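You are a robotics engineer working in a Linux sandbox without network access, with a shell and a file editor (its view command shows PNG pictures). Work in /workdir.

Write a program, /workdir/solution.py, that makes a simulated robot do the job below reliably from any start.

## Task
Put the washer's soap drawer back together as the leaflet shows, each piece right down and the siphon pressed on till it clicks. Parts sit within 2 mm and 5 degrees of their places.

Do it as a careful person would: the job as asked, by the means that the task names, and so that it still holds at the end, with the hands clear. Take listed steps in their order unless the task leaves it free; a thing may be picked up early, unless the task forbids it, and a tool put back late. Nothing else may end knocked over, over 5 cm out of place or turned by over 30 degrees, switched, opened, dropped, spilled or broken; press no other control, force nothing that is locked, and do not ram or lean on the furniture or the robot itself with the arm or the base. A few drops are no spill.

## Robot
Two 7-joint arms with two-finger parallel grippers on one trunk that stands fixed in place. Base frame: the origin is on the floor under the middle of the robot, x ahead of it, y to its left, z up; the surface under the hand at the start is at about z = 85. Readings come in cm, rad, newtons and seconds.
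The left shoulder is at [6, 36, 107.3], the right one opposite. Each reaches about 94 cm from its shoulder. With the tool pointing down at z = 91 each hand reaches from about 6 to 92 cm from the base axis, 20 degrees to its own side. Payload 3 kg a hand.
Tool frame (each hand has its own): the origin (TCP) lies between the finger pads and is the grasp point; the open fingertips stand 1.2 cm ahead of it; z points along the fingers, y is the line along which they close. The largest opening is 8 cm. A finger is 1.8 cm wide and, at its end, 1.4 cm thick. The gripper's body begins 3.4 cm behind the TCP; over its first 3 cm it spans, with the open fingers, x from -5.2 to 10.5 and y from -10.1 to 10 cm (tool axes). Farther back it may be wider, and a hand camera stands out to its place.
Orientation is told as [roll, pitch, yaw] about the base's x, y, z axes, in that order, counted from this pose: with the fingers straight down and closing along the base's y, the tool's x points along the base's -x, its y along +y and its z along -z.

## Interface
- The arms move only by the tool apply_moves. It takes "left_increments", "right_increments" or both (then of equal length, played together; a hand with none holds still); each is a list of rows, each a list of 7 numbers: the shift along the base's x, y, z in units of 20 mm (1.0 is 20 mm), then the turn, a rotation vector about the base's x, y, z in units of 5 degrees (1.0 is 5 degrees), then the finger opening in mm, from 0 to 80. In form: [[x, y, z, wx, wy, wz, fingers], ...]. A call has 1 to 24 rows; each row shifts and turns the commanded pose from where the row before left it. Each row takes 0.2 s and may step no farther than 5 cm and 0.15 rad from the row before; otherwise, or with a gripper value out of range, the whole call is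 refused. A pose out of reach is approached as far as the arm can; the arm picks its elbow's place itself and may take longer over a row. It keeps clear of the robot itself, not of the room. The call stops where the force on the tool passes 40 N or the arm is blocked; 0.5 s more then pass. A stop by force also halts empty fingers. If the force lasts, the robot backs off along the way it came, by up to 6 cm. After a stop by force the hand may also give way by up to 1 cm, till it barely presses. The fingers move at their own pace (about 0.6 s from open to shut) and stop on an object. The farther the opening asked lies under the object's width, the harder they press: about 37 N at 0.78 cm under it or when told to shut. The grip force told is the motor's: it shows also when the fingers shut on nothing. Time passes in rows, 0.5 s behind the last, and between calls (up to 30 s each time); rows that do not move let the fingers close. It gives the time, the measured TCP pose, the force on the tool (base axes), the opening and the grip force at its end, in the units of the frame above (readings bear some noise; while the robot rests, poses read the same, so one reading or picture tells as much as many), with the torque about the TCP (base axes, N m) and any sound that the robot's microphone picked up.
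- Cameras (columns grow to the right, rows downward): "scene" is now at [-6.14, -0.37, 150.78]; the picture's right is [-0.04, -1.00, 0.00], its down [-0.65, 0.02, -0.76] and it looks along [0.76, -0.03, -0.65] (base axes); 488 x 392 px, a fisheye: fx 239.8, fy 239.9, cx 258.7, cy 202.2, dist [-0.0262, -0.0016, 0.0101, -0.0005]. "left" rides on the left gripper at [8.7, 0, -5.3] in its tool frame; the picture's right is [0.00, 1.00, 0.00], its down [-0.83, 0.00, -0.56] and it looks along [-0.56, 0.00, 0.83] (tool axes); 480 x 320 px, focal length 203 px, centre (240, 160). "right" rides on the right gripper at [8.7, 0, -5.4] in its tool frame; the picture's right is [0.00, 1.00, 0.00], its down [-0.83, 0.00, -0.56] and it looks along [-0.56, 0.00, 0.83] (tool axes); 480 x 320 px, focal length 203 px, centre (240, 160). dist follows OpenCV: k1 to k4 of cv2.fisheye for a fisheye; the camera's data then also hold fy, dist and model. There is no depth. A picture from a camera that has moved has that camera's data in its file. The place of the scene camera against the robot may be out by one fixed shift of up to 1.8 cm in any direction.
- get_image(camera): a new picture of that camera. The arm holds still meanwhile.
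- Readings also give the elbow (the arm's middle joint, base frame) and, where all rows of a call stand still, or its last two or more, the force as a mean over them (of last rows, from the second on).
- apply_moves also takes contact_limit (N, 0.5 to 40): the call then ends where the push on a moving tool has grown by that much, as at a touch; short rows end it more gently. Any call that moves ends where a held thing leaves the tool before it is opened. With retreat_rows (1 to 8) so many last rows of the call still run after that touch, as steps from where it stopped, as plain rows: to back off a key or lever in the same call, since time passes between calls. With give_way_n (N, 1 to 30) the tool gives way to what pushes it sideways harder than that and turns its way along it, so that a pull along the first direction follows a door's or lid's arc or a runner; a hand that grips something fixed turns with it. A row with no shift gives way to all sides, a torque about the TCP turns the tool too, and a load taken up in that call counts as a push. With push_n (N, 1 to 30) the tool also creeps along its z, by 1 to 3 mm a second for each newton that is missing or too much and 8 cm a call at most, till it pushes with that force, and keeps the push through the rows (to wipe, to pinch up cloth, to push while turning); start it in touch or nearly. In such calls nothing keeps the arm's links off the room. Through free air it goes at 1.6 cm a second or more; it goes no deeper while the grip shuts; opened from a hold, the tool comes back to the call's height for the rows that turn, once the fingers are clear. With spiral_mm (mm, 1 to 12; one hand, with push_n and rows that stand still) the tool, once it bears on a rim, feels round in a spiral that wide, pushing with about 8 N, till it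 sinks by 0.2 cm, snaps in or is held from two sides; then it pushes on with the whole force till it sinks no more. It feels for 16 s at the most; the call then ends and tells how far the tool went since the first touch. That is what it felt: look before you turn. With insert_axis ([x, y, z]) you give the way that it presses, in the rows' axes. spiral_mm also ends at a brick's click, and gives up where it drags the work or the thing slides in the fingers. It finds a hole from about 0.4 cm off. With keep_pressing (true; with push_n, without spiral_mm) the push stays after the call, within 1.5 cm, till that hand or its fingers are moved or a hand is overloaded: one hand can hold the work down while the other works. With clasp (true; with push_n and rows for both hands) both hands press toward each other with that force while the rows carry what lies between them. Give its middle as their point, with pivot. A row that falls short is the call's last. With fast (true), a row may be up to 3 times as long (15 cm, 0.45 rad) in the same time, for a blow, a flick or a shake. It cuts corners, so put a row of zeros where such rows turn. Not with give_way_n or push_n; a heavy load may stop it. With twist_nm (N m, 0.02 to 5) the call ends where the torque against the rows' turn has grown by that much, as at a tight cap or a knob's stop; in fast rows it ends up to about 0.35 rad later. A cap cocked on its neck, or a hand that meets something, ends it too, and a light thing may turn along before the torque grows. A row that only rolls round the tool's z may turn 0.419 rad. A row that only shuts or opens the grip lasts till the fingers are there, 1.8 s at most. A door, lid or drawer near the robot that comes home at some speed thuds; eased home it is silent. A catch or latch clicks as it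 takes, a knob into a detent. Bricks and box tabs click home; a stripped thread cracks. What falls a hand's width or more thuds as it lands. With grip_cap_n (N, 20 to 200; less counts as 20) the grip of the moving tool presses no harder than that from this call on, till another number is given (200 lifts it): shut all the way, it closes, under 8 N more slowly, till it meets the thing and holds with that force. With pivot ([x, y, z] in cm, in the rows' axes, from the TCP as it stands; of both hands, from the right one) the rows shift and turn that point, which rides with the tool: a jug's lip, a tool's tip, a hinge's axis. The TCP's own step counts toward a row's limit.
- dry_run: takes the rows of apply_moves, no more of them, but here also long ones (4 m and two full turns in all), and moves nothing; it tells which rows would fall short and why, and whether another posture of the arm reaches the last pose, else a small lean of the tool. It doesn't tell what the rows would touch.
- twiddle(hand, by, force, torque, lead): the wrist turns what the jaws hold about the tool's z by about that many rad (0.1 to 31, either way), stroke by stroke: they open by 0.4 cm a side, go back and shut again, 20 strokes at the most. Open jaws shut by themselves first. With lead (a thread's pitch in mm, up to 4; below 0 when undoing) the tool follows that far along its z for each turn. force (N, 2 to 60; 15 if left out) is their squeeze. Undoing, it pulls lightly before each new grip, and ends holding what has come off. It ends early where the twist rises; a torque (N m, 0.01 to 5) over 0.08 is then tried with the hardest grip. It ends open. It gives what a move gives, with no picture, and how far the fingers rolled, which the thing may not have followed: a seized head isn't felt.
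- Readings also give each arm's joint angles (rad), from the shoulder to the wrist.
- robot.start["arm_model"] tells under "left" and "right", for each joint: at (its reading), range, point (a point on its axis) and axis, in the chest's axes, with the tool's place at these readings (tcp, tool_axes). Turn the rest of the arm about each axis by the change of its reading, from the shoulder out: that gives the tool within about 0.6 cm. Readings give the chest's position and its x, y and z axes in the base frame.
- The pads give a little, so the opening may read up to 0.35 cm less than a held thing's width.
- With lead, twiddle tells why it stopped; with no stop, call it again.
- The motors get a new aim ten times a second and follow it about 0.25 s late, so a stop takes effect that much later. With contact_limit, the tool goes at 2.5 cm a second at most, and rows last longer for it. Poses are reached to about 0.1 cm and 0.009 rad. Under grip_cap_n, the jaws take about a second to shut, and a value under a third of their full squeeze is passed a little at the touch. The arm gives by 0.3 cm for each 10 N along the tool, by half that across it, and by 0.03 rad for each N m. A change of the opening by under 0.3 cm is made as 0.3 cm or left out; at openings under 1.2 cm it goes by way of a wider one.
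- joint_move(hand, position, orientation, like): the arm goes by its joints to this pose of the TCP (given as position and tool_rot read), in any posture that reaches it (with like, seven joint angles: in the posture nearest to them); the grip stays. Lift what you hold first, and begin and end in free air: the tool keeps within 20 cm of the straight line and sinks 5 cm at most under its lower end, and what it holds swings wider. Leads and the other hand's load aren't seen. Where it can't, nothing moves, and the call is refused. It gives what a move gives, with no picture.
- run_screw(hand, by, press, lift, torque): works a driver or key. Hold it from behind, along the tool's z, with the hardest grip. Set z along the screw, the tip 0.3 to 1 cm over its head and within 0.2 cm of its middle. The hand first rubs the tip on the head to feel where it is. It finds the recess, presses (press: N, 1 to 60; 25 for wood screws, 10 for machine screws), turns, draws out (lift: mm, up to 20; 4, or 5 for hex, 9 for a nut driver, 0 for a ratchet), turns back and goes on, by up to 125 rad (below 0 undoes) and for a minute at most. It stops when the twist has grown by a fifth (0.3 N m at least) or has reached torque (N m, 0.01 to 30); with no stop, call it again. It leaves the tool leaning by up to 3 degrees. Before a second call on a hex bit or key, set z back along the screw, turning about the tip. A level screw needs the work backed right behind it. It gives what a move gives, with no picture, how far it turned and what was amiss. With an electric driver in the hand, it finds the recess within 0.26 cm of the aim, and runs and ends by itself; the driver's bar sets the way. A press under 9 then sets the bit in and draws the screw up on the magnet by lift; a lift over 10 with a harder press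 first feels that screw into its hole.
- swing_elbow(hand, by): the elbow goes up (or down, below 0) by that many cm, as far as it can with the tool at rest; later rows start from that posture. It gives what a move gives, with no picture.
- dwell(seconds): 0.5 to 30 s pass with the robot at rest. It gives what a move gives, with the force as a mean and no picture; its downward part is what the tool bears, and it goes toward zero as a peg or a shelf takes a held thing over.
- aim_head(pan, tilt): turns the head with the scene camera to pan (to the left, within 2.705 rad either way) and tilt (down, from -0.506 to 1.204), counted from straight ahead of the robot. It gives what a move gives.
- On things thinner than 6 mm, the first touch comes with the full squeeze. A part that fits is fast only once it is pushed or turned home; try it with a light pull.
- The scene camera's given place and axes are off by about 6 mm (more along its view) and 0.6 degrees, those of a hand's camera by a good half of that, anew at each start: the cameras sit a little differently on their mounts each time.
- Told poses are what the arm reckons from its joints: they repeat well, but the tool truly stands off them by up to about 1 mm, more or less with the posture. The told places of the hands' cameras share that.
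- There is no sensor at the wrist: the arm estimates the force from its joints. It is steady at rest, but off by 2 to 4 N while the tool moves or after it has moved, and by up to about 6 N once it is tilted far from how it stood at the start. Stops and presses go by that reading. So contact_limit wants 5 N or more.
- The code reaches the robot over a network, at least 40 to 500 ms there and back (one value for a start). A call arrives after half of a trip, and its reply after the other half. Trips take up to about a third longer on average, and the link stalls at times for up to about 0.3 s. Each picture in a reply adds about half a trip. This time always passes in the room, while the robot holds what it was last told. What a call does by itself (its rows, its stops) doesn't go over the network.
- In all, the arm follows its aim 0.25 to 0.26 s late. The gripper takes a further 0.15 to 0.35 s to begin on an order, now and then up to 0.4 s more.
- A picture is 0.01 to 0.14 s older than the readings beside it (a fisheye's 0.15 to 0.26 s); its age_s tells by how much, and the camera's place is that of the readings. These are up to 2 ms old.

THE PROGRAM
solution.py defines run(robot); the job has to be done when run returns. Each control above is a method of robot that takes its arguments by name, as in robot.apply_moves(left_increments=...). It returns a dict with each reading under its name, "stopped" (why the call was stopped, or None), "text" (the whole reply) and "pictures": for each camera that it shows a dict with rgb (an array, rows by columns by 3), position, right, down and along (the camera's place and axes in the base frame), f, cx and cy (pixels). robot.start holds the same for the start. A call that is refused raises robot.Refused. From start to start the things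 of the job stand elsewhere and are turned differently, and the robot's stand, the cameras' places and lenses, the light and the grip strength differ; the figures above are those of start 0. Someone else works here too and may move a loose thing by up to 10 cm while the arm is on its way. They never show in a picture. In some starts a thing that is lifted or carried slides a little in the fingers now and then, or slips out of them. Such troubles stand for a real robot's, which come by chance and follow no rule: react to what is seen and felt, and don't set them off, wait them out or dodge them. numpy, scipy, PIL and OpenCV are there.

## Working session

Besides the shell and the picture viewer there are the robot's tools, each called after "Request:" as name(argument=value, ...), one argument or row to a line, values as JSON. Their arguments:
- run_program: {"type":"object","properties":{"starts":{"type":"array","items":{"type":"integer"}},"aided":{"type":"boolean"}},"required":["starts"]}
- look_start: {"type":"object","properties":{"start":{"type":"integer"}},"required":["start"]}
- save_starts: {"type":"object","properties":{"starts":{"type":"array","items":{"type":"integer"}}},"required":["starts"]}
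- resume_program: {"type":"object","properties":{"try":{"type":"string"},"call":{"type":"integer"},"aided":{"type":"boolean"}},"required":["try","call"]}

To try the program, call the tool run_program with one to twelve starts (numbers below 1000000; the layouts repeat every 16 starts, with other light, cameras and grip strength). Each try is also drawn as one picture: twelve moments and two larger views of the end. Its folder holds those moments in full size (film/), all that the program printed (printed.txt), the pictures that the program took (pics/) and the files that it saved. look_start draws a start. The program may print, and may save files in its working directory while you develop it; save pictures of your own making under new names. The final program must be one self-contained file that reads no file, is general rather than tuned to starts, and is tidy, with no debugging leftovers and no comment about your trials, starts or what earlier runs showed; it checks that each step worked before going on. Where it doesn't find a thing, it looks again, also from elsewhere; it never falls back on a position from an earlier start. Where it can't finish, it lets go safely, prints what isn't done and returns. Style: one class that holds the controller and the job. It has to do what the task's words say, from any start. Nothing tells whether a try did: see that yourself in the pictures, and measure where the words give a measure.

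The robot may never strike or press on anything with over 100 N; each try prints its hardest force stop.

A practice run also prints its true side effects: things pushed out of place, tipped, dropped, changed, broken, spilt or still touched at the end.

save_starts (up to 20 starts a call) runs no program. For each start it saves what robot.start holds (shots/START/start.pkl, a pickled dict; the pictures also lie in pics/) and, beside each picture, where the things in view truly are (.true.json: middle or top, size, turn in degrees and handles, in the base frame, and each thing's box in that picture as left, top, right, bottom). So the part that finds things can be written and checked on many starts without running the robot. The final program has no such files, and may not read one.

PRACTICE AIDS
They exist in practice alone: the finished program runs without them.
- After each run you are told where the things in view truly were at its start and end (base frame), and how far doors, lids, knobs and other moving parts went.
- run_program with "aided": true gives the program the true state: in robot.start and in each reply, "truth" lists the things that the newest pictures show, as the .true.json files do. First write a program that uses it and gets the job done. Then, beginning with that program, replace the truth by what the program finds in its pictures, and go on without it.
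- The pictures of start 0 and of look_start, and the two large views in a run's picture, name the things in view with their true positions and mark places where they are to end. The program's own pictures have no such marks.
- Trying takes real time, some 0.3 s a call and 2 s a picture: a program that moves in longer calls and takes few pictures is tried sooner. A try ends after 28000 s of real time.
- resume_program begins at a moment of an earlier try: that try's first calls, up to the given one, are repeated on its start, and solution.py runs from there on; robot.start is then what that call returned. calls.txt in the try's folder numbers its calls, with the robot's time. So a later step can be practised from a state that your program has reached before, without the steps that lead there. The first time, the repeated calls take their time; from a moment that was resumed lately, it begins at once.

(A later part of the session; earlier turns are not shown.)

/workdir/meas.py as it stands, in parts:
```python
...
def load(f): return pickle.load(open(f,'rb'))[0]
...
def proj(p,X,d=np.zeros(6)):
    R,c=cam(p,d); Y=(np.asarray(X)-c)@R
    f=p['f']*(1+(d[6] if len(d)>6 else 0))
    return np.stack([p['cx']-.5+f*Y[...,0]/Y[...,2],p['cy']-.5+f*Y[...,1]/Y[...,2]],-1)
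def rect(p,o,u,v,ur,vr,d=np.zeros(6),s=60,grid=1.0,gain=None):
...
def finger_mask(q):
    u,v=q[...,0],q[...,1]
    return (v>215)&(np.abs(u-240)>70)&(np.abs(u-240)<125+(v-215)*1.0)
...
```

Request:
run_program(
  starts=[0],
  aided=true,
)

```text
start 0: the program ran to its end; ended at 35 s after 29 calls; force stops 0; side effects: none; picture: runs/007_start0/film.png
truly, at the start (base frame, cm): liquid gate middle [50.3, 11.5, 89.4], turned -90.0 degrees; drawer divider middle [58.8, 11.5, 89.4], turned -90.0 degrees; softener cover middle [66.2, -31.9, 86.8], turned 20.0 degrees; drawer front middle [49.9, 19.7, 89.6], turned 135.0 degrees; softener siphon middle [53.3, -25.0, 87.0], turned 168.0 degrees; button press lever middle [79.3, -20.1, 114.2], turned to -0.0 degrees (shut 0.0, open 45.0); leaflet middle [71.7, 10.0, 99.7], turned -90.0 degrees; laundry brush middle [51.0, 33.0, 87.1], turned -80.0 degrees; press ram middle [80.0, -17.0, 99.8], slid to -0.0 (shut 0.0, open 5.2); soap drawer shell middle [55.5, -5.2, 88.6], turned -90.0 degrees; drawer kit board middle [55.5, -4.0, 86.2], turned -90.0 degrees; laundry soap bar middle [51.0, 50.0, 86.7], turned -75.0 degrees; ultrasonic timer middle [75.7, -41.5, 89.6], turned to 0.0 degrees (shut 0.0, open 270.0); laundry scale tare button middle [68.7, 54.6, 88.1], slid to -0.0 (shut 0.0, open 0.2)
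truly, at the end (base frame, cm): liquid gate middle [50.3, 11.5, 89.4], turned -90.0 degrees; drawer divider middle [58.8, 11.5, 89.4], turned -90.0 degrees; softener cover middle [66.2, -31.9, 86.8], turned 20.0 degrees; drawer front middle [49.9, 19.7, 89.6], turned 135.0 degrees; softener siphon middle [53.3, -25.0, 87.0], turned 168.0 degrees; laundry brush middle [51.0, 33.0, 87.1], turned -80.0 degrees; leaflet middle [71.7, 10.0, 99.7], turned -90.0 degrees; soap drawer shell middle [55.5, -5.2, 88.6], turned -90.0 degrees; drawer kit board middle [55.5, -4.0, 86.2], turned -90.0 degrees; button blank middle [51.0, -53.0, 85.9], turned -90.0 degrees; sealer arm middle [80.4, 12.4, 102.1], turned to -28.0 degrees (shut -28.0, open 0.0); laundry soap bar middle [51.0, 50.0, 86.7], turned -75.0 degrees; belt buckle middle [55.5, -54.0, 85.7], turned -90.0 degrees; button blank middle [51.0, -57.0, 85.9], turned -90.0 degrees; button press lever middle [79.3, -20.1, 114.2], turned to -0.0 degrees (shut 0.0, open 45.0); button tray middle [53.0, -57.0, 86.2], turned -90.0 degrees
truly, parts that move: button press lever turns from 0 (shut) to 45 (open) degrees: -0 at the start, -0 to -0 on the way, -0 at the end; press ram slides from 0 (shut) to 52 (open) mm: -0 at the start, -0 to -0 on the way, -0 at the end; ultrasonic timer turns from 0 (shut) to 270 (open) degrees: 0 at the start, 0 to 0 on the way, 0 at the end; laundry scale tare button slides from 0 (shut) to 2 (open) mm: -0 at the start, -0 to -0 on the way, -0 at the end; till key 1 slides from 0 (shut) to 3 (open) mm: -0 at the start, -0 to -0 on the way, -0 at the end; till key 2 slides from 0 (shut) to 3 (open) mm: -0 at the start, -0 to -0 on the way, -0 at the end; till key 3 slides from 0 (shut) to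 3 (open) mm: -0 at the start, -0 to -0 on the way, -0 at the end; till key 4 slides from 0 (shut) to 3 (open) mm: -0 at the start, -0 to -0 on the way, -0 at the end
96 108.93] [-0.004, 0.173, 0.0] F [-0.6, 0.4, 0.4] gap 8.01 0.0 []
right -> [ 61.5 -54.  109. ] at [ 61.53 -54.   109.  ] [-0.002, 0.173, 0.0] F [-1.5, 1.0, 0.4] gap 8.01 0.0 []
right -> [ 59.5 -44.  111. ] at [ 59.46 -44.   111.07] [-0.005, -0.787, 1.229] F [0.7, -1.8, 2.4] gap 8.01 0.0 []
right -> [ 59.5 -44.   99. ] at [ 59.41 -44.03  99.12] [-0.002, -0.787, 1.222] F [-0.3, 0.2, 3.7] gap 8.01 0.1 []
right -> [ 42 -30 112] at [ 41.89 -30.11 112.05] [-0.002, -0.005, -0.007] F [-0.9, 0.2, 1.0] gap 8.01 0.1 []
left -> [ 55.5  31.  107. ] at [ 55.44  30.98 107.  ] [-0.004, -0.698, 0.004] F [0.4, 2.2, 0.0] gap 8.01 0.1 []
left -> [ 55.5  38.  109. ] at [ 55.44  37.99 109.09] [-0.002, 0.169, -0.003] F [-1.3, 2.0, 0.1] gap 8.01 0.0 []
left -> [ 55.5  46.  107. ] at [ 55.47  45.98 107.02] [0.003, -0.789, -1.224] F [-0.6, -0.3, -2.3] gap 8.01 0.0 []
left -> [ 45  20 108] at [ 45.02  20.05 108.  ] [0.0, 0.0, -0.001] F [-2.3, 1.9, -1.1] gap 8.01 0.0 []
{'stopped': None, 'text': 'left hand would fall short: row 1 (row 1: the arm is stretched; short by 3.2 cm and 0.0 rad; no clear posture reaches the last pose from here; it does with the tool turned by [0.0, -0.524, 0.0] rad about the base axes)', 'left hand would fall short': 'row 1 (row 1: the arm is stretched; short by 3.2 cm and 0.0 rad; no clear posture reaches the last pose from here; it does with the tool turned by [0.0, -0.524, 0.0] rad about the base axes)', 'pictures': {}}
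{'stopped': None, 'text': 'every row is in reach', 'every row is in reach': '', 'pictures': {}}
{'stopped': None, 'text': 'every row is in reach', 'every row is in reach': '', 'pictures': {}}
{'stopped': None, 'text': 'every row is in reach', 'every row is in reach': '', 'pictures': {}}
{'stopped': None, 'text': 'left hand would fall short: row 1 (row 1: the arm would meet the other arm; short by 13.8 cm and 0.0 rad; no clear posture reaches the last pose from here)', 'left hand would fall short': 'row 1 (row 1: the arm would meet the other arm; short by 13.8 cm and 0.0 rad; no clear posture reaches the last pose from here)', 'pictures': {}}
dict_keys(['stopped', 'text', 'time', 'left_position', 'left_tool_rot', 'left_force', 'left_torque', 'left_finger_gap', 'left_grip_force', 'left_joint angles', 'left_elbow', 'right_position', 'right_tool_rot', 'right_force', 'right_torque', 'right_finger_gap', 'right_grip_force', 'right_joint angles', 'right_elbow', 'chest position', 'chest axes', 'head pan, tilt', 'truth', 'pictures']) dict_keys([])
```

```bash
cd /workdir; python3 -c "
from meas import *
d='runs/007_start0/'
h,c,D=pickle.load(open('cal0.pkl','rb'))
B=np.array([55.5,-4,85])
def R(n,o,u,v,ur,vr,s=12,**k): return rect(load(d+n+'.pkl'),B+o,u,v,ur,vr,c['right' if n[0]=='r' else 'left'],s=s,grid=5,**k)
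a=R('r3',[0,0,0],[0,-1,0],[-1,0,0],(0,65),(-30,10))
b=R('l1',[0,0,0],[0,-1,0],[-1,0,0],(-75,-10),(-30,10))
e=R('r0',[21.5,0,0],[0,-1,0],[0,0,-1],(0,65),(-42,3))
f=R('r5',[0,-7,0],[1,0,0],[0,0,-1],(0,32.5),(-42,3))
g=R('r5',[0,-13,0],[1,0,0],[0,0,-1],(7.5,40),(-42,3))
cv2.imwrite('v/a.png',np.vstack([np.hstack([b,a]),np.hstack([e,f,g])]))
"
```

```text
(no output)
```

View /workdir/v/a.png

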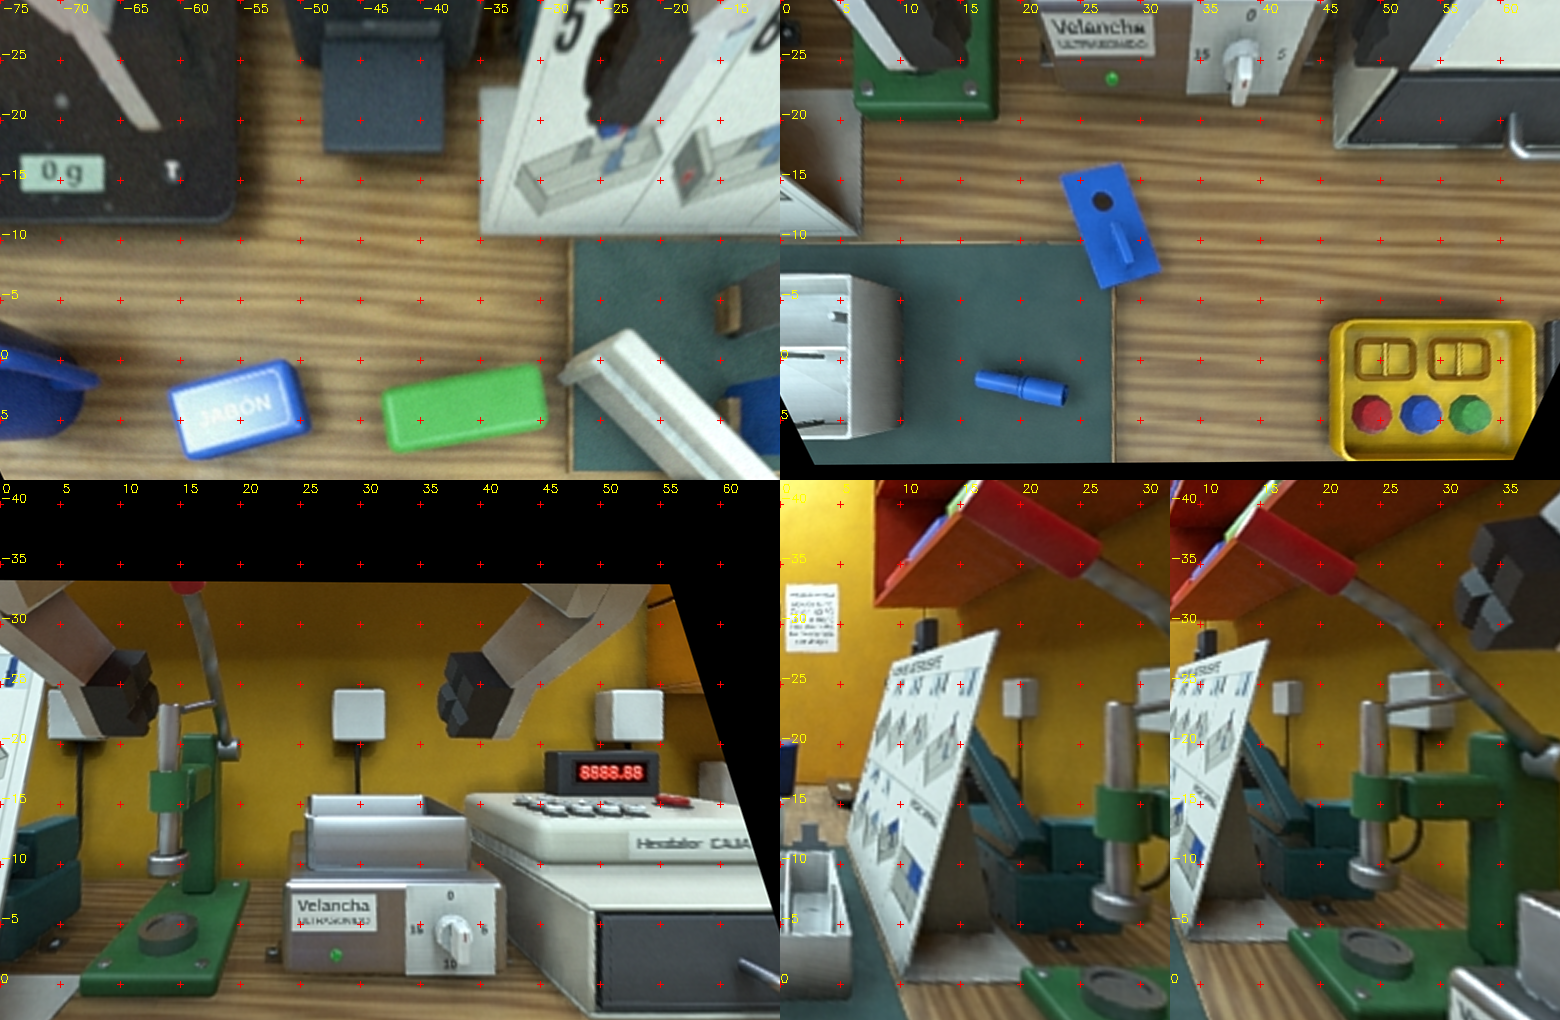

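```bash
cd /workdir
python3 -c "
from meas import *
d='runs/006_start11/'
C=np.array([54.7,-17.4,86.1]);a=np.radians(178);n=np.array([np.cos(a),np.sin(a),0]);t=np.array([-n[1],n[0],0])
def R(nm,o,u,v,ur,vr,s=65,**k): return rect(load(d+nm+'.pkl'),C+o,u,v,ur,vr,s=s,grid=1,**k)
a=R('c_top',[0,0,1],-n,t,(-6,6),(-3.5,3.5));b=R('c_top',[0,0,2.5],-n,t,(-6,6),(-3.5,3.5))
c=R('c_side',2.55*t,-n,[0,0,-1],(-6,6),(-4,1),gain=(0,180));e=R('c_side',.4*t,-n,[0,0,-1],(-6,6),(-4,1),gain=(0,180))
cv2.imwrite('v/a.png',np.vstack([np.hstack([a,b]),np.hstack([c,e])]))
import json
for s in range(16):
  st=pickle.load(open(f'shots/{s}/start.pkl','rb'));out=[]
  for cn in('left','right'):
    p=st['pictures'][cn];T={t['name']:t for c_ in ('left','right','scene') for t in json.load(open(f'shots/{s}/pics/000_{c_}.true.json'))['things']}
    S=np.array(T['soap drawer shell']['centre'])*[1,1,0]
    def col(X):
      q=proj(p,np.array(X,float)).round().astype(int)
      if not(3<q[0]<476 and 3<q[1]<316) or finger_mask(q):return None
      return np.median(p['rgb'][q[1]-1:q[1]+2,q[0]-1:q[0]+2].reshape(-1,3),0).astype(int).tolist()
    sg=1 if cn=='left' else -1
    out.append([col(S+[-7.5,sg*8,86.1]),col(S+[-14,sg*20,85]),col(S+[-5.5,sg*6,88.5]),col(T['softener cover']['centre']) if sg<0 else col(np.array(T['drawer front']['centre'])+[0,0,3.3])])
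  print(s,out)
"
```

```text
0 [[[72, 103, 99], None, [102, 116, 111], [243, 252, 244]], [[53, 75, 75], None, [116, 116, 113], [35, 91, 185]]]
1 [[[64, 95, 96], [151, 130, 82], [151, 177, 177], [207, 234, 235]], [[65, 96, 97], [164, 147, 105], [112, 130, 129], [38, 98, 198]]]
2 [[[51, 74, 76], [143, 123, 85], [101, 115, 119], [194, 211, 217]], [[61, 87, 89], [128, 105, 74], [152, 169, 174], [50, 110, 219]]]
3 [[[56, 88, 88], [128, 113, 80], [89, 108, 108], [202, 234, 238]], [[52, 81, 82], [123, 115, 87], [92, 115, 116], [30, 83, 171]]]
4 [[[50, 78, 77], None, [128, 140, 136], None], [[59, 84, 82], [129, 111, 81], [144, 162, 158], [32, 91, 186]]]
5 [[[56, 83, 85], [152, 131, 88], [105, 116, 116], [201, 215, 214]], [[68, 92, 93], [162, 143, 112], [118, 133, 134], [37, 93, 189]]]
6 [[[61, 89, 92], [154, 128, 87], [164, 181, 181], [229, 251, 255]], [[61, 91, 94], [124, 108, 81], [142, 165, 167], [37, 103, 211]]]
7 [[[54, 78, 76], [131, 107, 68], [131, 144, 139], [203, 219, 216]], [[56, 80, 81], [115, 100, 74], [124, 143, 143], [36, 91, 187]]]
8 [[[52, 78, 77], [135, 118, 80], [146, 164, 160], [194, 211, 214]], [[54, 83, 85], [111, 96, 68], [129, 152, 156], [31, 91, 191]]]
9 [[[68, 100, 96], [171, 149, 98], [157, 177, 169], [227, 248, 246]], [[59, 78, 78], [123, 98, 65], [137, 149, 141], [38, 95, 180]]]
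10 [[[72, 96, 92], [182, 151, 96], [139, 150, 141], [233, 240, 237]], [[61, 84, 83], [127, 106, 80], [142, 154, 149], [45, 102, 194]]]
11 [[[50, 77, 77], [136, 123, 81], [116, 135, 135], [83, 102, 104]], [[51, 76, 75], [104, 92, 69], [139, 159, 155], [36, 88, 174]]]
12 [[[64, 90, 87], [178, 153, 102], [124, 137, 130], [233, 248, 246]], [[63, 86, 81], [155, 132, 91], [119, 131, 124], [36, 91, 180]]]
13 [[[74, 109, 105], None, [202, 223, 220], [237, 254, 254]], [[59, 84, 83], [127, 106, 80], [141, 157, 156], [35, 89, 178]]]
14 [[[60, 92, 91], [145, 128, 84], [107, 128, 122], [215, 230, 228]], [[66, 94, 93], [153, 137, 100], [125, 143, 140], [47, 110, 210]]]
15 [[[49, 70, 69], [129, 112, 78], [126, 141, 138], [187, 205, 206]], [[47, 70, 70], [128, 112, 80], [96, 113, 111], [28, 81, 166]]]
```

View /workdir/v/a.png

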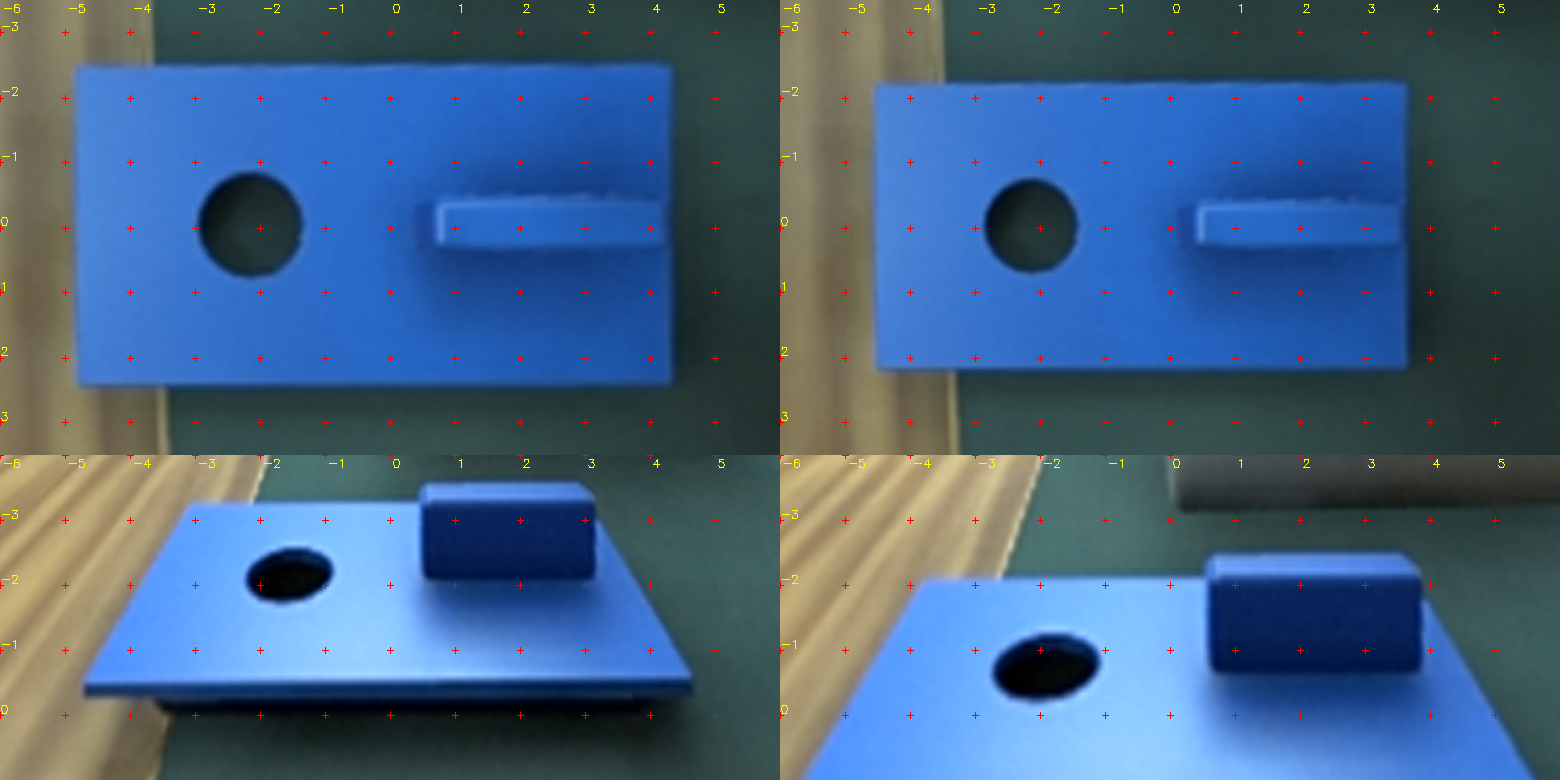

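```bash
mkdir -p /workdir/src; cd /workdir
cat > src/a_geo.py <<'E'
"""Puts a washer's soap drawer back together with two arms and their cameras.

Lengths are in cm and poses are 4 x 4 matrices. Every piece has a model made of convex solids,
with its origin at the middle of its foot and its axes as they lie in the finished drawer. The
models are fitted to the edges in the pictures, and they also keep the hands clear of things.
"""
from itertools import product
from types import SimpleNamespace as Record

import cv2
import numpy as np
from scipy.ndimage import gaussian_filter1d
from scipy.spatial import ConvexHull
from scipy.spatial.transform import Rotation


# ---------------------------------------------------------------------------- geometry

def shift(x=0.0, y=0.0, z=0.0):
    pose = np.eye(4)
    pose[:3, 3] = x, y, z
    return pose


def twist(six):
    """The pose given by a shift and a rotation vector in rad."""
    pose = shift(*six[:3])
    pose[:3, :3] = cv2.Rodrigues(np.array(six[3:], float))[0]
    return pose


def turn(x=0.0, y=0.0, z=0.0):
    """The pose given by a rotation vector in degrees."""
    return twist(np.radians([0, 0, 0, x, y, z]))


def axes(y, z, origin=(0, 0, 0)):
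    """The pose that has these y and z axes."""
    pose = shift(*origin)
    pose[:3, :3] = np.column_stack([np.cross(y, z), y, z])
    return pose


def inverse(pose):
    return np.linalg.inv(pose)


def carry(pose, points):
    return np.asarray(points, float) @ pose[:3, :3].T + pose[:3, 3]


def unit(vectors):
    return vectors / np.maximum(np.linalg.norm(vectors, axis=-1, keepdims=True), 1e-9)


def rotation_vector(pose):
    return Rotation.from_matrix(pose[:3, :3]).as_rotvec()


def heading(vector):
    return np.degrees(np.arctan2(vector[1], vector[0]))


def wrapped(degrees):
    return (degrees + 180) % 360 - 180


def ramp(value, low, high):
    return np.clip((value - low) / (high - low), 0, 1)


def spread(start, end, spacing=0.5):
    """Evenly spaced points on a line, and the line's direction at each."""
    start, end = np.array(start, float), np.array(end, float)
    count = max(1, round(np.linalg.norm(end - start) / spacing))
    points = start + (np.arange(count)[:, None] + 0.5) / count * (end - start)
    return points, np.tile(unit(end - start), (count, 1))


def box(xs, ys, zs, bevel=0.0, pose=np.eye(4)):
    """A solid, given by its corners and by the pose that they are counted from."""
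    corners = np.array(list(product(xs, ys, zs)), float)
    if bevel:
        inward = bevel * np.sign(corners.mean(0) - corners)
        corners = np.vstack([corners + inward * (1 - np.eye(3)[k]) for k in range(3)])
    return corners, pose


def ring(radius, z, count=24):
    angles = np.arange(count) * 2 * np.pi / count
    return np.column_stack([radius * np.cos(angles), radius * np.sin(angles), np.full(count, z)])


def rod(radius, low, high, bevel=0.08):
    rings = [ring(radius - bevel, low), ring(radius, low + bevel),
             ring(radius, high - bevel), ring(radius - bevel, high)]
    return np.vstack(rings), np.eye(4)


def boxes_round(solids):
    """The bounding boxes of solids, as their poses and their half sizes."""
    frames = [pose @ shift(*(points.min(0) + points.max(0)) / 2) for points, pose in solids]
    return np.array(frames), np.array([np.ptp(points, axis=0) / 2 for points, _ in solids])


def placed(pose, boxes):
    return pose @ boxes[0], boxes[1]


def joined(groups):
    groups = [(np.zeros((0, 4, 4)), np.zeros((0, 3)))] + list(groups)
    return tuple(np.concatenate(column) for column in zip(*groups))


def clearance(first, second):
    """How far two sets of boxes are apart at least, by separating axes; below 0 they overlap."""
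    (frames_a, half_a), (frames_b, half_b) = first, second
    if not len(half_a) or not len(half_b):
        return np.inf
    relative = np.linalg.inv(frames_a)[:, None] @ frames_b[None]
    rot, offset = relative[..., :3, :3], relative[..., :3, 3]
    by_a = abs(offset) - half_a[:, None] - np.einsum("nmij,mj->nmi", abs(rot), half_b)
    by_b = (abs(np.einsum("nmij,nmi->nmj", rot, offset)) - half_b[None]
            - np.einsum("nmij,ni->nmj", abs(rot), half_a))
    apart = np.maximum(by_a.max(2), by_b.max(2))
    a, b = np.nonzero(apart < 2.0)
    if len(a):
        rot, offset = rot[a, b], offset[a, b]
        lines = np.cross(np.eye(3)[None, :, None], rot.transpose(0, 2, 1)[:, None])
        lines = lines.reshape(-1, 9, 3)
        length = np.linalg.norm(lines, axis=2)
        by_edges = (abs(lines @ offset[..., None]) - abs(lines) @ half_a[a, :, None]
                    - abs(lines @ rot) @ half_b[b, :, None])[..., 0] / np.maximum(length, 1e-6)
        apart[a, b] = np.maximum(apart[a, b], np.where(length > 0.01, by_edges, -np.inf).max(1))
    return apart.min()


def in_the_way(boxes, eye, points, beyond=False):
    """Which rays from the eye meet a box before their point, or also beyond it."""
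    rays = (points - eye).astype(np.float32)
    end = np.inf if beyond else 1 - 0.25 / np.linalg.norm(rays, axis=1)
    met = np.zeros(len(points), bool)
    for frame, half in zip(*boxes):
        rot = frame[:3, :3].astype(np.float32)
        start = (eye - frame[:3, 3]) @ rot
        pace = 1 / (rot.T @ rays.T + 1e-12)
        middle, span = -start[:, None] * pace, half[:, None] * abs(pace)
        enter, leave = (middle - span).max(0), (middle + span).min(0)
        met |= (enter < leave) & (enter < end) & (leave > 0)
    return met


def pierces(hulls, eye, points):
    """Which endless rays from the eye through the points meet one of these convex solids."""
    met = np.zeros(len(points), bool)
    for planes in hulls:
        pace = (points - eye) @ planes[:, :3].T
        at = -(planes[:, :3] @ eye + planes[:, 3]) / np.where(pace == 0, 1e-12, pace)
        enter = np.where(pace < 0, at, 0).max(1)
        met |= enter < np.where(pace >= 0, at, np.inf).min(1)
    return met


# ---------------------------------------------------------------------------- models

def model(colour, solids, rests, lines=(), hole=None, **more):
    """A thing's solids and the points on its edges, each with the normals of its two faces.

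    rests: the ways it can lie, each a turn and the height of its most telling cross section.
    lines: thin marks on it, each from a point to a point, and 1 if light or -1 if dark.
    hole: the middle, radius and depth of a round hole through a plate.
    """
    hulls, edges = [], []
    for points, _ in solids:
        hull = ConvexHull(points)
        hulls.append(np.unique(hull.equations.round(6), axis=0))
        for face, neighbours in enumerate(hull.neighbors):
            for other in neighbours[neighbours > face]:
                normals = hull.equations[[face, other], :3]
                if normals[0] @ normals[1] < 0.9999:
                    ends = points[np.intersect1d(hull.simplices[face], hull.simplices[other])]
                    if np.linalg.norm(ends[0] - ends[1]) > 0.15:
                        edges += [(*spot, normals, False) for spot in zip(*spread(*ends))]
    if hole:
        middle, radius, depth = hole
        for way, up in product(ring(1.0, 0.0), (-1, 1)):
            edges.append((middle + radius * way + [0, 0, up * depth / 2], np.cross([0, 0, 1], way),
                          np.array([-way, [0, 0, up]]), True))
    points, along, normals, inner = map(np.array, zip(*edges))
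    marks = [(*spot, sign) for start, end, sign in lines for spot in zip(*spread(start, end, 0.4))]
    return Record(colour=colour, hulls=hulls, boxes=boxes_round(solids), rests=rests,
                  corners=np.vstack([corners for corners, _ in solids]),
                  points=points, along=along, normals=normals, inner=inner,
                  marks=[np.array(column) for column in zip(*marks)], **more)


def pinches(tip, closing, approach, width, leans, final=False, on_ground=False):
    """Grasps whose fingertips reach to tip, leaning about the closing line, both ways round."""
    grasps = []
    for lean, way in product(leans, (1, -1)):
        base = axes(way * np.array(closing), approach, tip)
        sin, cos = np.sin(np.radians(lean)), np.cos(np.radians(lean))
        pose = base @ shift(-0.35 * sin, 0, -1.2 * cos - 0.9 * abs(sin)) @ turn(y=lean)
        grasps.append(Record(pose=pose, width=width, final=final, on_ground=on_ground, cost=0.0))
    return grasps


def dearer(grasps, cost):
    return [Record(**{**vars(grasp), "cost": cost}) for grasp in grasps]


X, Y, Z = np.eye(3)
LEANS = (0, -10, 10, -20, 20, -30, 30)
FEW_LEANS = (0, -25, 25)


def plate(colour, width, slot, holder):
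    grasps = pinches((0, 0, 4.9), Y, -Z, 0.3, LEANS, final=True)
    for side in (1, -1):
        grasps += pinches((0, 0.1 * side, 1.3), X, side * Y, width, (0,), on_ground=True)
        grasps += dearer(pinches((0, 0.1 * side, 3.3), Z, side * Y, 6.6, (0,), on_ground=True), 2)
        grasps += dearer(pinches((side * (width / 2 - 1.4), 0, 1.5), Y, -side * X, 0.3, LEANS), 1)
    grasps += dearer(pinches((0, 0, 1.5), Y, Z, 0.3, LEANS), 1)
    return model(colour, [box((-width / 2, width / 2), (-0.15, 0.15), (0, 4.4)),
                          box((-1.1, 1.1), (-0.15, 0.15), (4.4, 6.6))],
                 rests=[(turn(x=90), 0.25)], grasps=grasps, seat=shift(*slot, 0.4), entry=4.6,
                 spins=(0, 180), holder=shift(*holder, 0))


def siphon():
    grasps = pinches((0, 0, 5.1), Y, -Z, 1.4, (0, 15, -15, 30, -30), final=True)
    for roll, (z, width, cost) in product((0, -20, 20), ((1.1, 1.8, 0), (2.5, 1.8, 1), (5.5, 1.4, 1))):
        down, across = (turn(z=roll)[:3, k] for k in (0, 1))
        grasps += dearer(pinches((0.75 - abs(roll) / 45) * down + z * Z, across, down, width,
                                 (0, -15, 15, -30, 30)), cost + abs(roll) / 20)
    return model("blue", [rod(0.9, 0, 3.4), rod(0.7, 3.3, 6.8)],
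                 rests=[(turn(y=90), 0.9), (turn(), 3.0)], grasps=grasps,
                 seat=shift(3.0, -7.2, 0.4), entry=3.2, spins=range(0, 360, 15))


def cover():
    grasps = pinches((0, 2.15, 1.05), X, -Z, 0.8, LEANS, final=True)
    grasps += dearer(pinches((0, 2.15, 1.05), Y, -Z, 3.2, LEANS, final=True), 1.5)
    for y in (-3.2, 3.2):
        grasps += dearer(pinches((0, y, 1.3), X, Z, 5.1, LEANS), 1)
        grasps += dearer(pinches((0, y, 0.15), X, -Z, 5.1, LEANS), 2)
    solids = [box((-2.55, 2.55), (-4.75, 4.75), (0.62, 0.87)),
              box((-2.1, 2.1), (-4.3, 4.3), (0, 0.62)),
              box((-0.4, 0.4), (0.55, 3.75), (0.8, 2.5), bevel=0.08)]
    rests = [(turn(), 0.8), (turn(y=180 - 33), 1.5), (turn(y=180 + 33), 1.5), (turn(x=197), 1.5)]
    return model("blue", solids, rests, hole=(np.array([0, -1.95, 0.745]), 0.85, 0.25),
                 grasps=grasps, seat=shift(3.0, -5.25, 4.38), entry=2.3, spins=(0,))


def front():
    grasps = []
    for x in (0, -1.2, 1.2, -2.5, 2.5, -4.5, 4.5):
        grasps += dearer(pinches((x, 0, 5.3), Y, -Z, 1.6, LEANS, final=True), abs(x) / 4)
    for x in (-5.0, 5.0):
        grasps += pinches((x, 0.6, 3.5), Z, Y, 7.0, FEW_LEANS)
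        grasps += pinches((x, -0.8, 3.5), Z, -Y, 7.0, FEW_LEANS)
        grasps += dearer(pinches((x, -0.35, 1.7), Y, Z, 1.6, FEW_LEANS), 2)
    solids = [box((-6.8, 6.8), (-0.8, 0.8), (0, 7), bevel=0.18),
              box((-6.7, -5.65), (-1.5, -0.7), (0, 5)), box((5.65, 6.7), (-1.5, -0.7), (0, 5)),
              box((-6.7, 6.7), (-1.5, -0.7), (4.85, 5.1))]
    return model("white", solids, [(turn(), 6.5), (turn(x=90), 2.0), (turn(x=-90), 1.4)],
                 grasps=grasps, seat=shift(0, 10.82, 0.15), entry=4.85, spins=(0,))


def shell():
    solids = [box((x - 0.1, x + 0.1), (-9.8, 9.8), (0, 5)) for x in (-5.4, 0.6, 5.4)]
    solids += [box((-5.3, 5.3), (-10, -9.8), (0, 5)), box((-6.05, 6.05), (9.8, 10), (0, 5)),
               box((-5.3, 5.3), (-9.8, 9.8), (0.05, 0.45)), box((2.6, 3.4), (-7.6, -6.8), (0.4, 3.5))]
    lines = [((x - 0.65, y, 0.52), (x + 0.65, y, 0.52), -1)
             for x, y in ((3.0, 5.02), (-2.4, 4.37), (-2.4, 3.68))]
    lines.append(((0.6, -9, 5), (0.6, 9, 5), 1))
    return model("white", solids, [(turn(), 4.9)], lines)


MODELS = {
    "mat": model("green", [box((-9.3, 9.3), (-27.85, 27.85), (-0.05, 0))], [(turn(), 0.02)]),
    "shell": shell(),
    "gate": plate("blue", 5.5, slot=(-2.4, -3.5), holder=(-5.2, 15.5)),
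    "divider": plate("grey", 4.35, slot=(3.0, 0.0), holder=(3.3, 15.5)),
    "siphon": siphon(),
    "cover": cover(),
    "front": front(),
}
ORDER = ("gate", "divider", "siphon", "cover", "front")

# The workplace, counted from the middle of the kit board's mat.
BOARD_HEIGHT = 1.1
GROUND = boxes_round([box((-60, 60), (-90, 90), (-9, -BOARD_HEIGHT)),
                      box((-9.5, 9.5), (-28, 28), (-9, 0))])
LEAFLET = boxes_round([box((0, 0.6), (-7, 35), (0, 30.6), pose=shift(10.2, 0, -1.1) @ turn(y=14.8)),
                       box((10.2, 22.5), (-7, 35), (-1.1, -0.7))])
HOLDERS = boxes_round([box((x - 1.7, x + 1.7), (15.5 + y - 0.35, 15.5 + y + 0.35), (0, 1.4))
                       for x, y in product((-5.2, 3.3), (-0.55, 0.55))])
KEEP_OUT = boxes_round([box((19.4, 60), (-90, 90), (-2, 6)),     # machines along the wall
                        box((21.4, 60), (-90, 90), (-2, 60)),
                        box((12, 22), (-18.5, -13.5), (30, 40)),  # the press's lever
                        box((16, 60), (-90, -45), (-2, 23)),      # till
                        box((-9, 4), (-90, -45), (-2, 2)),        # button tray
                        box((-8, -1), (30.7, 43.5), (-2, 3.2)),   # brush
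                        box((-10, 60), (48, 90), (-2, 4)),        # soap and scale
                        box((16, 60), (37, 90), (-2, 20))])       # printer

# The robot: the side of each arm, and the hand in its tool frame.
SIDES = {"left": 1, "right": -1}
OTHER = {"left": "right", "right": "left"}
DOWN = turn(y=180)
FINGER = boxes_round([box((-0.9, 0.9), (0, 1.45), (-0.5, 1.2)), box((-1, 1), (0.8, 2.05), (-1.4, -0.5)),
                      box((-1.1, 1.1), (1, 2.65), (-3.6, -1.4))])
PALM = boxes_round([box((-2, 2), (-9.4, 9.4), (-4.6, -3.45)), box((-2.3, 2.3), (-10.2, 10.2), (-10.5, -4.4)),
                    box((-1.25, 1.25), (-1.5, 1.5), (-1.25, 1.25), pose=shift(9.2, 0, -6.6) @ turn(y=-34)),
                    box((2, 8.5), (-1.4, 1.4), (-10, -7)), box((-5.3, -2), (-2, 2), (-8.2, -4.2)),
                    box((-4.6, 4.6), (-4.6, 4.6), (-27, -9.5)), box((4, 9.5), (-4, 4), (-19, -12.5))])
WIDE_OPEN = 8.0


def fingers(gap):
    return joined(placed(turn(z=way) @ shift(y=gap / 2), FINGER) for way in (0, 180))


def hand_boxes(pose, gap):
    return placed(pose, joined([fingers(gap), PALM]))


E
cat > src/b_see.py <<'E'
class DrawerJob:
    """Finds the pieces, and fits them in the leaflet's order. A step that goes wrong raises
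    RuntimeError, and the piece is then taken up again from wherever it is."""

    def __init__(self, robot):
        self.robot = robot
        self.state = robot.start
        self.aim = {hand: self.tool(hand) for hand in SIDES}
        self.opening = {hand: WIDE_OPEN for hand in SIDES}
        self.shoulder = {hand: np.add(robot.start["chest position"],
                                      robot.start["arm_model"][hand]["point"][0]) for hand in SIDES}
        self.lens = {hand: inverse(self.tool(hand)) @ self.told_camera(robot.start["pictures"][hand])
                     for hand in SIDES}
        self.mount_error = {hand: np.zeros(6) for hand in SIDES}
        self.gain = {}
        self.places = {}    # the poses of the things that lie about or sit in the drawer
        self.held = None    # the piece in a hand: its name, the hand and the grasp
        self.done = []
        self.sounds = ""

    # ------------------------------------------------------------------------ pictures

    @staticmethod
    def told_camera(picture):
        left, _, right = np.linalg.svd(np.column_stack([picture[k] for k in ("right", "down", "along")]))
        pose = shift(*picture["position"])
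        pose[:3, :3] = left @ right
        return pose

    def take_view(self, camera):
        """A new picture, with all that is needed to project into it."""
        picture = self.robot.get_image(camera=camera)["pictures"][camera]
        hands = [hand_boxes(self.tool(hand), self.gap(hand)) if hand != camera
                 else placed(self.tool(hand), fingers(self.gap(hand))) for hand in SIDES]
        view = Record(camera=camera, picture=picture, told=self.told_camera(picture),
                      error=np.zeros(6), hands=joined(hands))
        self.classify(view)
        return view

    def classify(self, view):
        """Marks how well each pixel matches each colour."""
        view.rgb = view.picture["rgb"].astype(np.float32) * self.gain.get(view.camera, np.float32(1))
        red, green, blue = cv2.split(cv2.GaussianBlur(view.rgb, (0, 0), 0.7) + 3)
        red, blue = red / green, blue / green
        neutral = ramp(blue, 0.8, 0.88) * ramp(blue, 1.26, 1.16)
        pale = neutral * ramp(red, 0.75, 0.81) * ramp(red, 1.2, 1.1)
        view.match = {"blue": ramp(blue, 1.13, 1.3) * ramp(red / blue, 0.72, 0.6),
                      "green": neutral * ramp(red, 0.85, 0.78) * ramp(red, 0.45, 0.55) * ramp(green, 150, 125),
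                      "white": np.maximum(pale * ramp(green, 45, 65), neutral * ramp(green, 140, 170)),
                      "grey": pale * ramp(green, 35, 50) * ramp(green, 175, 145)}

    def balance_colours(self, views):
        """Takes the camera's colour cast and brightness out, going by the mat."""
        spots = carry(self.places["mat"], list(product(np.arange(-8.5, 9), np.arange(-27, 28), [0])))
        samples = []
        for view in views:
            pixels, inside = self.project(view, spots)
            column, row = pixels[inside].round().astype(int).T
            samples.append(view.picture["rgb"][row, column][view.match["green"][row, column] > 0.5])
        samples = np.vstack(samples).astype(float)
        if len(samples) > 50:
            tint = np.median(samples / samples[:, 1:2], axis=0)
            level = np.clip(80 / np.median(samples[:, 1]), 0.75, 1.35)
            self.gain[views[0].camera] = np.float32(level * np.array([0.69, 1, 1]) / tint)
        for view in views:
            self.classify(view)

    def camera_pose(self, view):
        return view.told @ twist(self.mount_error.get(view.camera, 0) + view.error)

    def project(self, view, points):
        """The pixels of points, and which of them lie in the picture."""
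        picture = view.picture
        local = carry(inverse(self.camera_pose(view)), points)
        flat = local[:, :2] / np.maximum(local[:, 2:], 0.1)
        if picture.get("model") == "fisheye":
            angle = np.arctan(np.linalg.norm(flat, axis=1, keepdims=True))
            flat = unit(flat) * angle * np.polyval([*picture["dist"][::-1], 1], angle ** 2)
        pixels = flat * [picture["f"], picture.get("fy", picture["f"])] + [picture["cx"], picture["cy"]] - 0.5
        size = np.array(picture["rgb"].shape[1::-1])
        return pixels, (local[:, 2] > 2) & (pixels > 3).all(1) & (pixels < size - 4).all(1)

    def things(self, without=(), colour=None):
        """The boxes of the things whose places are known, or of those of one colour."""
        return joined(placed(pose, MODELS[name].boxes) for name, pose in self.places.items()
                      if name != "mat" and name not in without and colour in (None, MODELS[name].colour))

    def hidden(self, view, name, points, behind=None):
        """Which points the view cannot tell about: covered, or with a like colour behind them."""
        eye = self.camera_pose(view)[:3, 3]
        covers, backdrop = [view.hands, self.things([name])], [self.things([name], MODELS[name].colour)]
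        if "mat" in self.places:
            covers += [placed(self.places["mat"], boxes) for boxes in (HOLDERS, LEAFLET)]
            if MODELS[name].colour == "white":
                backdrop.append(placed(self.places["mat"], LEAFLET))
        hidden = in_the_way(joined(covers), eye, points)
        return hidden if behind is None else hidden | in_the_way(joined(backdrop), eye, behind, beyond=True)

    def outline(self, view, name, pose):
        """The points of a thing's outline and marks that the view shows, their outward
        directions, and their kinds: 0 for an edge, 1 or -1 for a light or a dark line."""
        thing = MODELS[name]
        eye = carry(inverse(pose), self.camera_pose(view)[:3, 3])
        facing = np.einsum("nkj,nj->nk", thing.normals, thing.points - eye) < 0
        keep = facing[:, 0] != facing[:, 1]
        points = thing.points[keep]
        outward = unit(np.cross(points - eye, thing.along[keep]))
        outward *= np.sign((outward * thing.normals[keep].sum(1)).sum(1))[:, None]
        keep = thing.inner[keep] | ~pierces(thing.hulls, eye, points + 0.12 * outward)
        points, outward, kinds = points[keep], outward[keep], np.zeros(keep.sum())
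        if thing.marks:
            spots, along, signs = thing.marks
            keep = ~in_the_way(thing.boxes, eye, spots + 0.1 * Z)
            points, kinds = np.vstack([points, spots[keep]]), np.r_[kinds, signs[keep]]
            outward = np.vstack([outward, unit(np.cross(spots - eye, along))[keep]])
        points, outward = carry(pose, points), outward @ pose[:3, :3].T
        keep = self.project(view, points)[1]
        points, outward, kinds = points[keep], outward[keep], kinds[keep]
        outside = points + 0.15 * outward
        hidden = self.hidden(view, name, np.vstack([outside, points - 0.2 * outward]),
                             np.vstack([outside, outside])).reshape(2, -1).any(0)
        return points[~hidden], outward[~hidden], kinds[~hidden]

    def trace(self, view, name, pose, reach):
        """Looks for the real edge within reach pixels across each point of the outline."""
        points, outward, kinds = self.outline(view, name, pose)
        if not len(points):
            return None
        pixels = self.project(view, points)[0]
        eye = self.camera_pose(view)[:3, 3]
        along = unit(self.project(view, points + 0.02 * unit(np.cross(points - eye, outward)))[0] - pixels)
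        across = along[:, ::-1] * [1, -1]
        across *= np.sign(((self.project(view, points + 0.02 * outward)[0] - pixels) * across).sum(1))[:, None]
        steps = np.arange(-reach - 3, reach + 3.1, 0.5)
        grid = pixels[:, None] + steps[:, None] * across[:, None]

        def sample(image):
            return sum(cv2.remap(image, (grid + k * along[:, None]).astype(np.float32), None,
                                 cv2.INTER_LINEAR, borderMode=cv2.BORDER_REPLICATE) for k in (-1, 0, 1)) / 3

        colours, match = sample(view.rgb), sample(view.match[MODELS[name].colour])
        slope = 2 * gaussian_filter1d(colours, 1.2, axis=1, order=1)
        ridge = -4 * kinds[:, None] * gaussian_filter1d(colours.mean(2), 2.0, axis=1, order=2)
        edge = (kinds == 0)[:, None]
        if MODELS[name].colour == "blue":
            step = slope @ [0.6, 0.4, -1.0]
        else:
            step = np.linalg.norm(slope, axis=2) / np.sqrt(3)
        strength = np.where(edge, step, 2 * ridge)
        inside, outside = np.roll(match, 3, axis=1), np.roll(match, -4, axis=1)
        likely = np.where(edge, (0.05 + inside) * (1.25 - outside), 1.0)
        peak = (strength >= np.roll(strength, 1, axis=1)) & (strength > np.roll(strength, -1, axis=1))
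        worth = np.where(peak & (abs(steps) <= reach) & (strength > 2.5),
                         np.sqrt(abs(strength)) * likely * np.exp(-0.5 * (steps / reach) ** 2), 0)
        rows, best = np.arange(len(points)), np.clip(worth.argmax(1), 1, len(steps) - 2)
        before, at, after = (strength[rows, best + k] for k in (-1, 0, 1))
        offset = steps[best] + 0.25 * (before - after) / np.minimum(before - 2 * at + after, -1e-6)
        found = worth[rows, best] > 0.3
        return Record(points=carry(inverse(pose), points[found]), across=across[found], edge=edge[found, 0],
                      pixels=(pixels + offset[:, None] * across)[found], offset=offset[found],
                      likely=np.minimum(likely[rows, best][found], 1), expected=len(points))

    def agreement(self, name, pose, views):
        """The share of a thing's outline that the views bear out."""
        traces = [trace for trace in (self.trace(view, name, pose, 3) for view in views) if trace]
        hits = sum((np.exp(-0.5 * (trace.offset / 0.8) ** 2) * ramp(trace.likely, 0.05, 0.4)).sum()
                   for trace in traces)
        return hits / (sum(trace.expected for trace in traces) + 5)

    @staticmethod
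    def guess(name, pose, spreads, frame=None):
        """A pose to be refined, and how far it may be off along and about the frame's axes."""
        if frame is None:
            frame = shift(*carry(pose, MODELS[name].corners.mean(0)))
        return Record(name=name, pose=pose, frame=frame, spreads=np.array(spreads, float))

    def refine(self, guesses, views, reaches=(8, 5, 3, 2), view_play=0.0, calibrate=False):
        """Fits things to the edges in the views, by robust least squares, and returns their poses.

        view_play: how far each view after the first may be out. calibrate: fit the mounts, too."""
        count, cameras = len(guesses), sorted({view.camera for view in views})
        spreads = [guess.spreads for guess in guesses]
        spreads += [np.repeat([1, 0.015], 3) * max(view_play * (k > 0 or calibrate), 1e-4)
                    for k in range(len(views))]
        spreads += [np.repeat([0.3, 0.006], 3) * (1 if calibrate else 1e-4) for _ in cameras]
        blocks = len(spreads)
        spreads = np.r_[np.concatenate(spreads), np.full(count * len(views), 0.3)]
        values = np.zeros(len(spreads))
        mounts = {camera: self.mount_error[camera] * (not calibrate) for camera in cameras}

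        def apply():
            sixes = values[:6 * blocks].reshape(-1, 6)
            for view, error in zip(views, sixes[count:]):
                view.error = error.copy()
            if calibrate:
                self.mount_error.update({camera: mounts[camera] + error
                                         for camera, error in zip(cameras, sixes[count + len(views):])})
            return [guess.frame @ twist(six) @ inverse(guess.frame) @ guess.pose
                    for guess, six in zip(guesses, sixes)]

        poses = apply()
        for reach in reaches:
            traces = {(g, v): self.trace(views[v], guesses[g].name, poses[g], reach)
                      for g, v in product(range(count), range(len(views)))}
            for scale in (reach / 2.5, reach / 4, reach / 5):
                normal, pull = np.diag(spreads ** -2), values / spreads ** 2
                for (g, v), trace in traces.items():
                    if not trace or not len(trace.points):
                        continue
                    view, swell = views[v], 6 * blocks + g * len(views) + v
                    camera, points = self.camera_pose(view), carry(poses[g], trace.points)
                    miss = ((self.project(view, points)[0] - trace.pixels) * trace.across).sum(1)
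                    miss += values[swell] * trace.edge
                    local = carry(inverse(camera), points)
                    slope = np.column_stack([trace.across, -(trace.across * local[:, :2]).sum(1) / local[:, 2]])
                    slope *= view.picture["f"] / local[:, 2:]
                    to_frame = inverse(guesses[g].frame)
                    own = slope @ (to_frame @ camera)[:3, :3].T
                    by_camera = -np.hstack([slope, np.cross(local, slope)])
                    jacobian = np.zeros((len(miss), len(values)))
                    jacobian[:, 6 * g:6 * g + 6] = np.hstack(
                        [own, np.cross(carry(to_frame, points) - values[6 * g:6 * g + 3], own)])
                    for block in (count + v, count + len(views) + cameras.index(view.camera)):
                        jacobian[:, 6 * block:6 * block + 6] = by_camera
                    jacobian[:, swell] = trace.edge
                    weight = (0.3 + 0.7 * trace.likely) / (1 + (miss / scale) ** 2) ** 2 / max(scale, 0.6) ** 2
                    normal += jacobian.T @ (jacobian * weight[:, None])
                    pull += jacobian.T @ (weight * miss)
                values -= np.linalg.solve(normal, pull)
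                poses = apply()
        return poses

    def candidates(self, name, views, middle, extent, floor, yaws, rests=None):
        """Rough poses of a thing, best first: where its cross section best matches the space that
        has its colour in all views. floor: the height of what it lies on."""
        thing, cell = MODELS[name], 0.4
        xs, ys = (np.arange(at - far, at + far, cell) for at, far in zip(middle, extent))
        found = []
        for rest, height in rests or thing.rests:
            corners = carry(rest, thing.corners)
            lying = shift(*-corners.mean(0)[:2], -corners[:, 2].min()) @ rest
            spots = np.stack(np.meshgrid(xs, ys, [floor + height], indexing="ij"), -1).reshape(-1, 3)
            filled, seen = np.ones(len(spots)), np.zeros(len(spots), bool)
            for view in views:
                pixels, shown = self.project(view, spots)
                shown[shown] = ~self.hidden(view, name, spots[shown], spots[shown])
                column, row = pixels[shown].round().astype(int).T
                filled[shown] = np.minimum(filled[shown], view.match[thing.colour][row, column])
                seen |= shown
            space = np.float32((filled - 0.4) * seen).reshape(len(xs), len(ys))
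            size = int(np.linalg.norm(corners[:, :2] - corners.mean(0)[:2], axis=1).max() / cell) + 5
            for yaw in yaws:
                inner = np.zeros((2 * size + 1,) * 2, np.uint8)
                for frame, half in zip(*placed(turn(z=yaw) @ lying, thing.boxes)):
                    ends = carry(frame, np.array(list(product((-1, 1), repeat=3))) * half)
                    if name == "shell" or ends[:, 2].min() - 0.3 < height < ends[:, 2].max() + 0.3:
                        shape = cv2.convexHull(np.int32((ends[:, 1::-1] / cell + size) * 16))
                        cv2.fillConvexPoly(inner, shape, 1, shift=4)
                outer = cv2.dilate(inner, np.ones((7, 7))) - inner
                score = cv2.filter2D(space, -1, np.float32(inner / inner.sum() - outer / outer.sum()),
                                     borderType=cv2.BORDER_CONSTANT)
                for _ in range(2):
                    i, j = np.unravel_index(score.argmax(), score.shape)
                    found.append((score[i, j], shift(xs[i], ys[j], floor) @ turn(z=yaw) @ lying))
                    score[max(i - 8, 0):i + 9, max(j - 8, 0):j + 9] = -1
        distinct = []
        for score, pose in sorted(found, key=lambda entry: -entry[0]):
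            if score > 0.2 and all(self.mismatch(name, pose, other) > 2.0 for other in distinct):
                distinct.append(pose)
        return distinct

    @staticmethod
    def mismatch(name, pose, other):
        """How far the corners of a thing lie apart between two poses, at the most."""
        thing = MODELS[name]
        corners = np.outer([0, 6.8], Z) if name == "siphon" else thing.corners
        spins = thing.spins if name in ("gate", "divider") else (0,)
        return min(np.linalg.norm(carry(pose @ turn(z=spin), corners) - carry(other, corners), axis=1).max()
                   for spin in spins)

    def best_fit(self, name, poses, views, spreads, frame=None, reaches=(9, 6, 4, 3, 2)):
        """Refines each of the poses; returns the best with its agreement."""
        best = None, 0.0
        for pose in poses:
            pose, = self.refine([self.guess(name, pose, spreads, frame)], views, reaches)
            best = max(best, (pose, self.agreement(name, pose, views)), key=lambda entry: entry[1])
        return best

E
```

```text
(no output)
```

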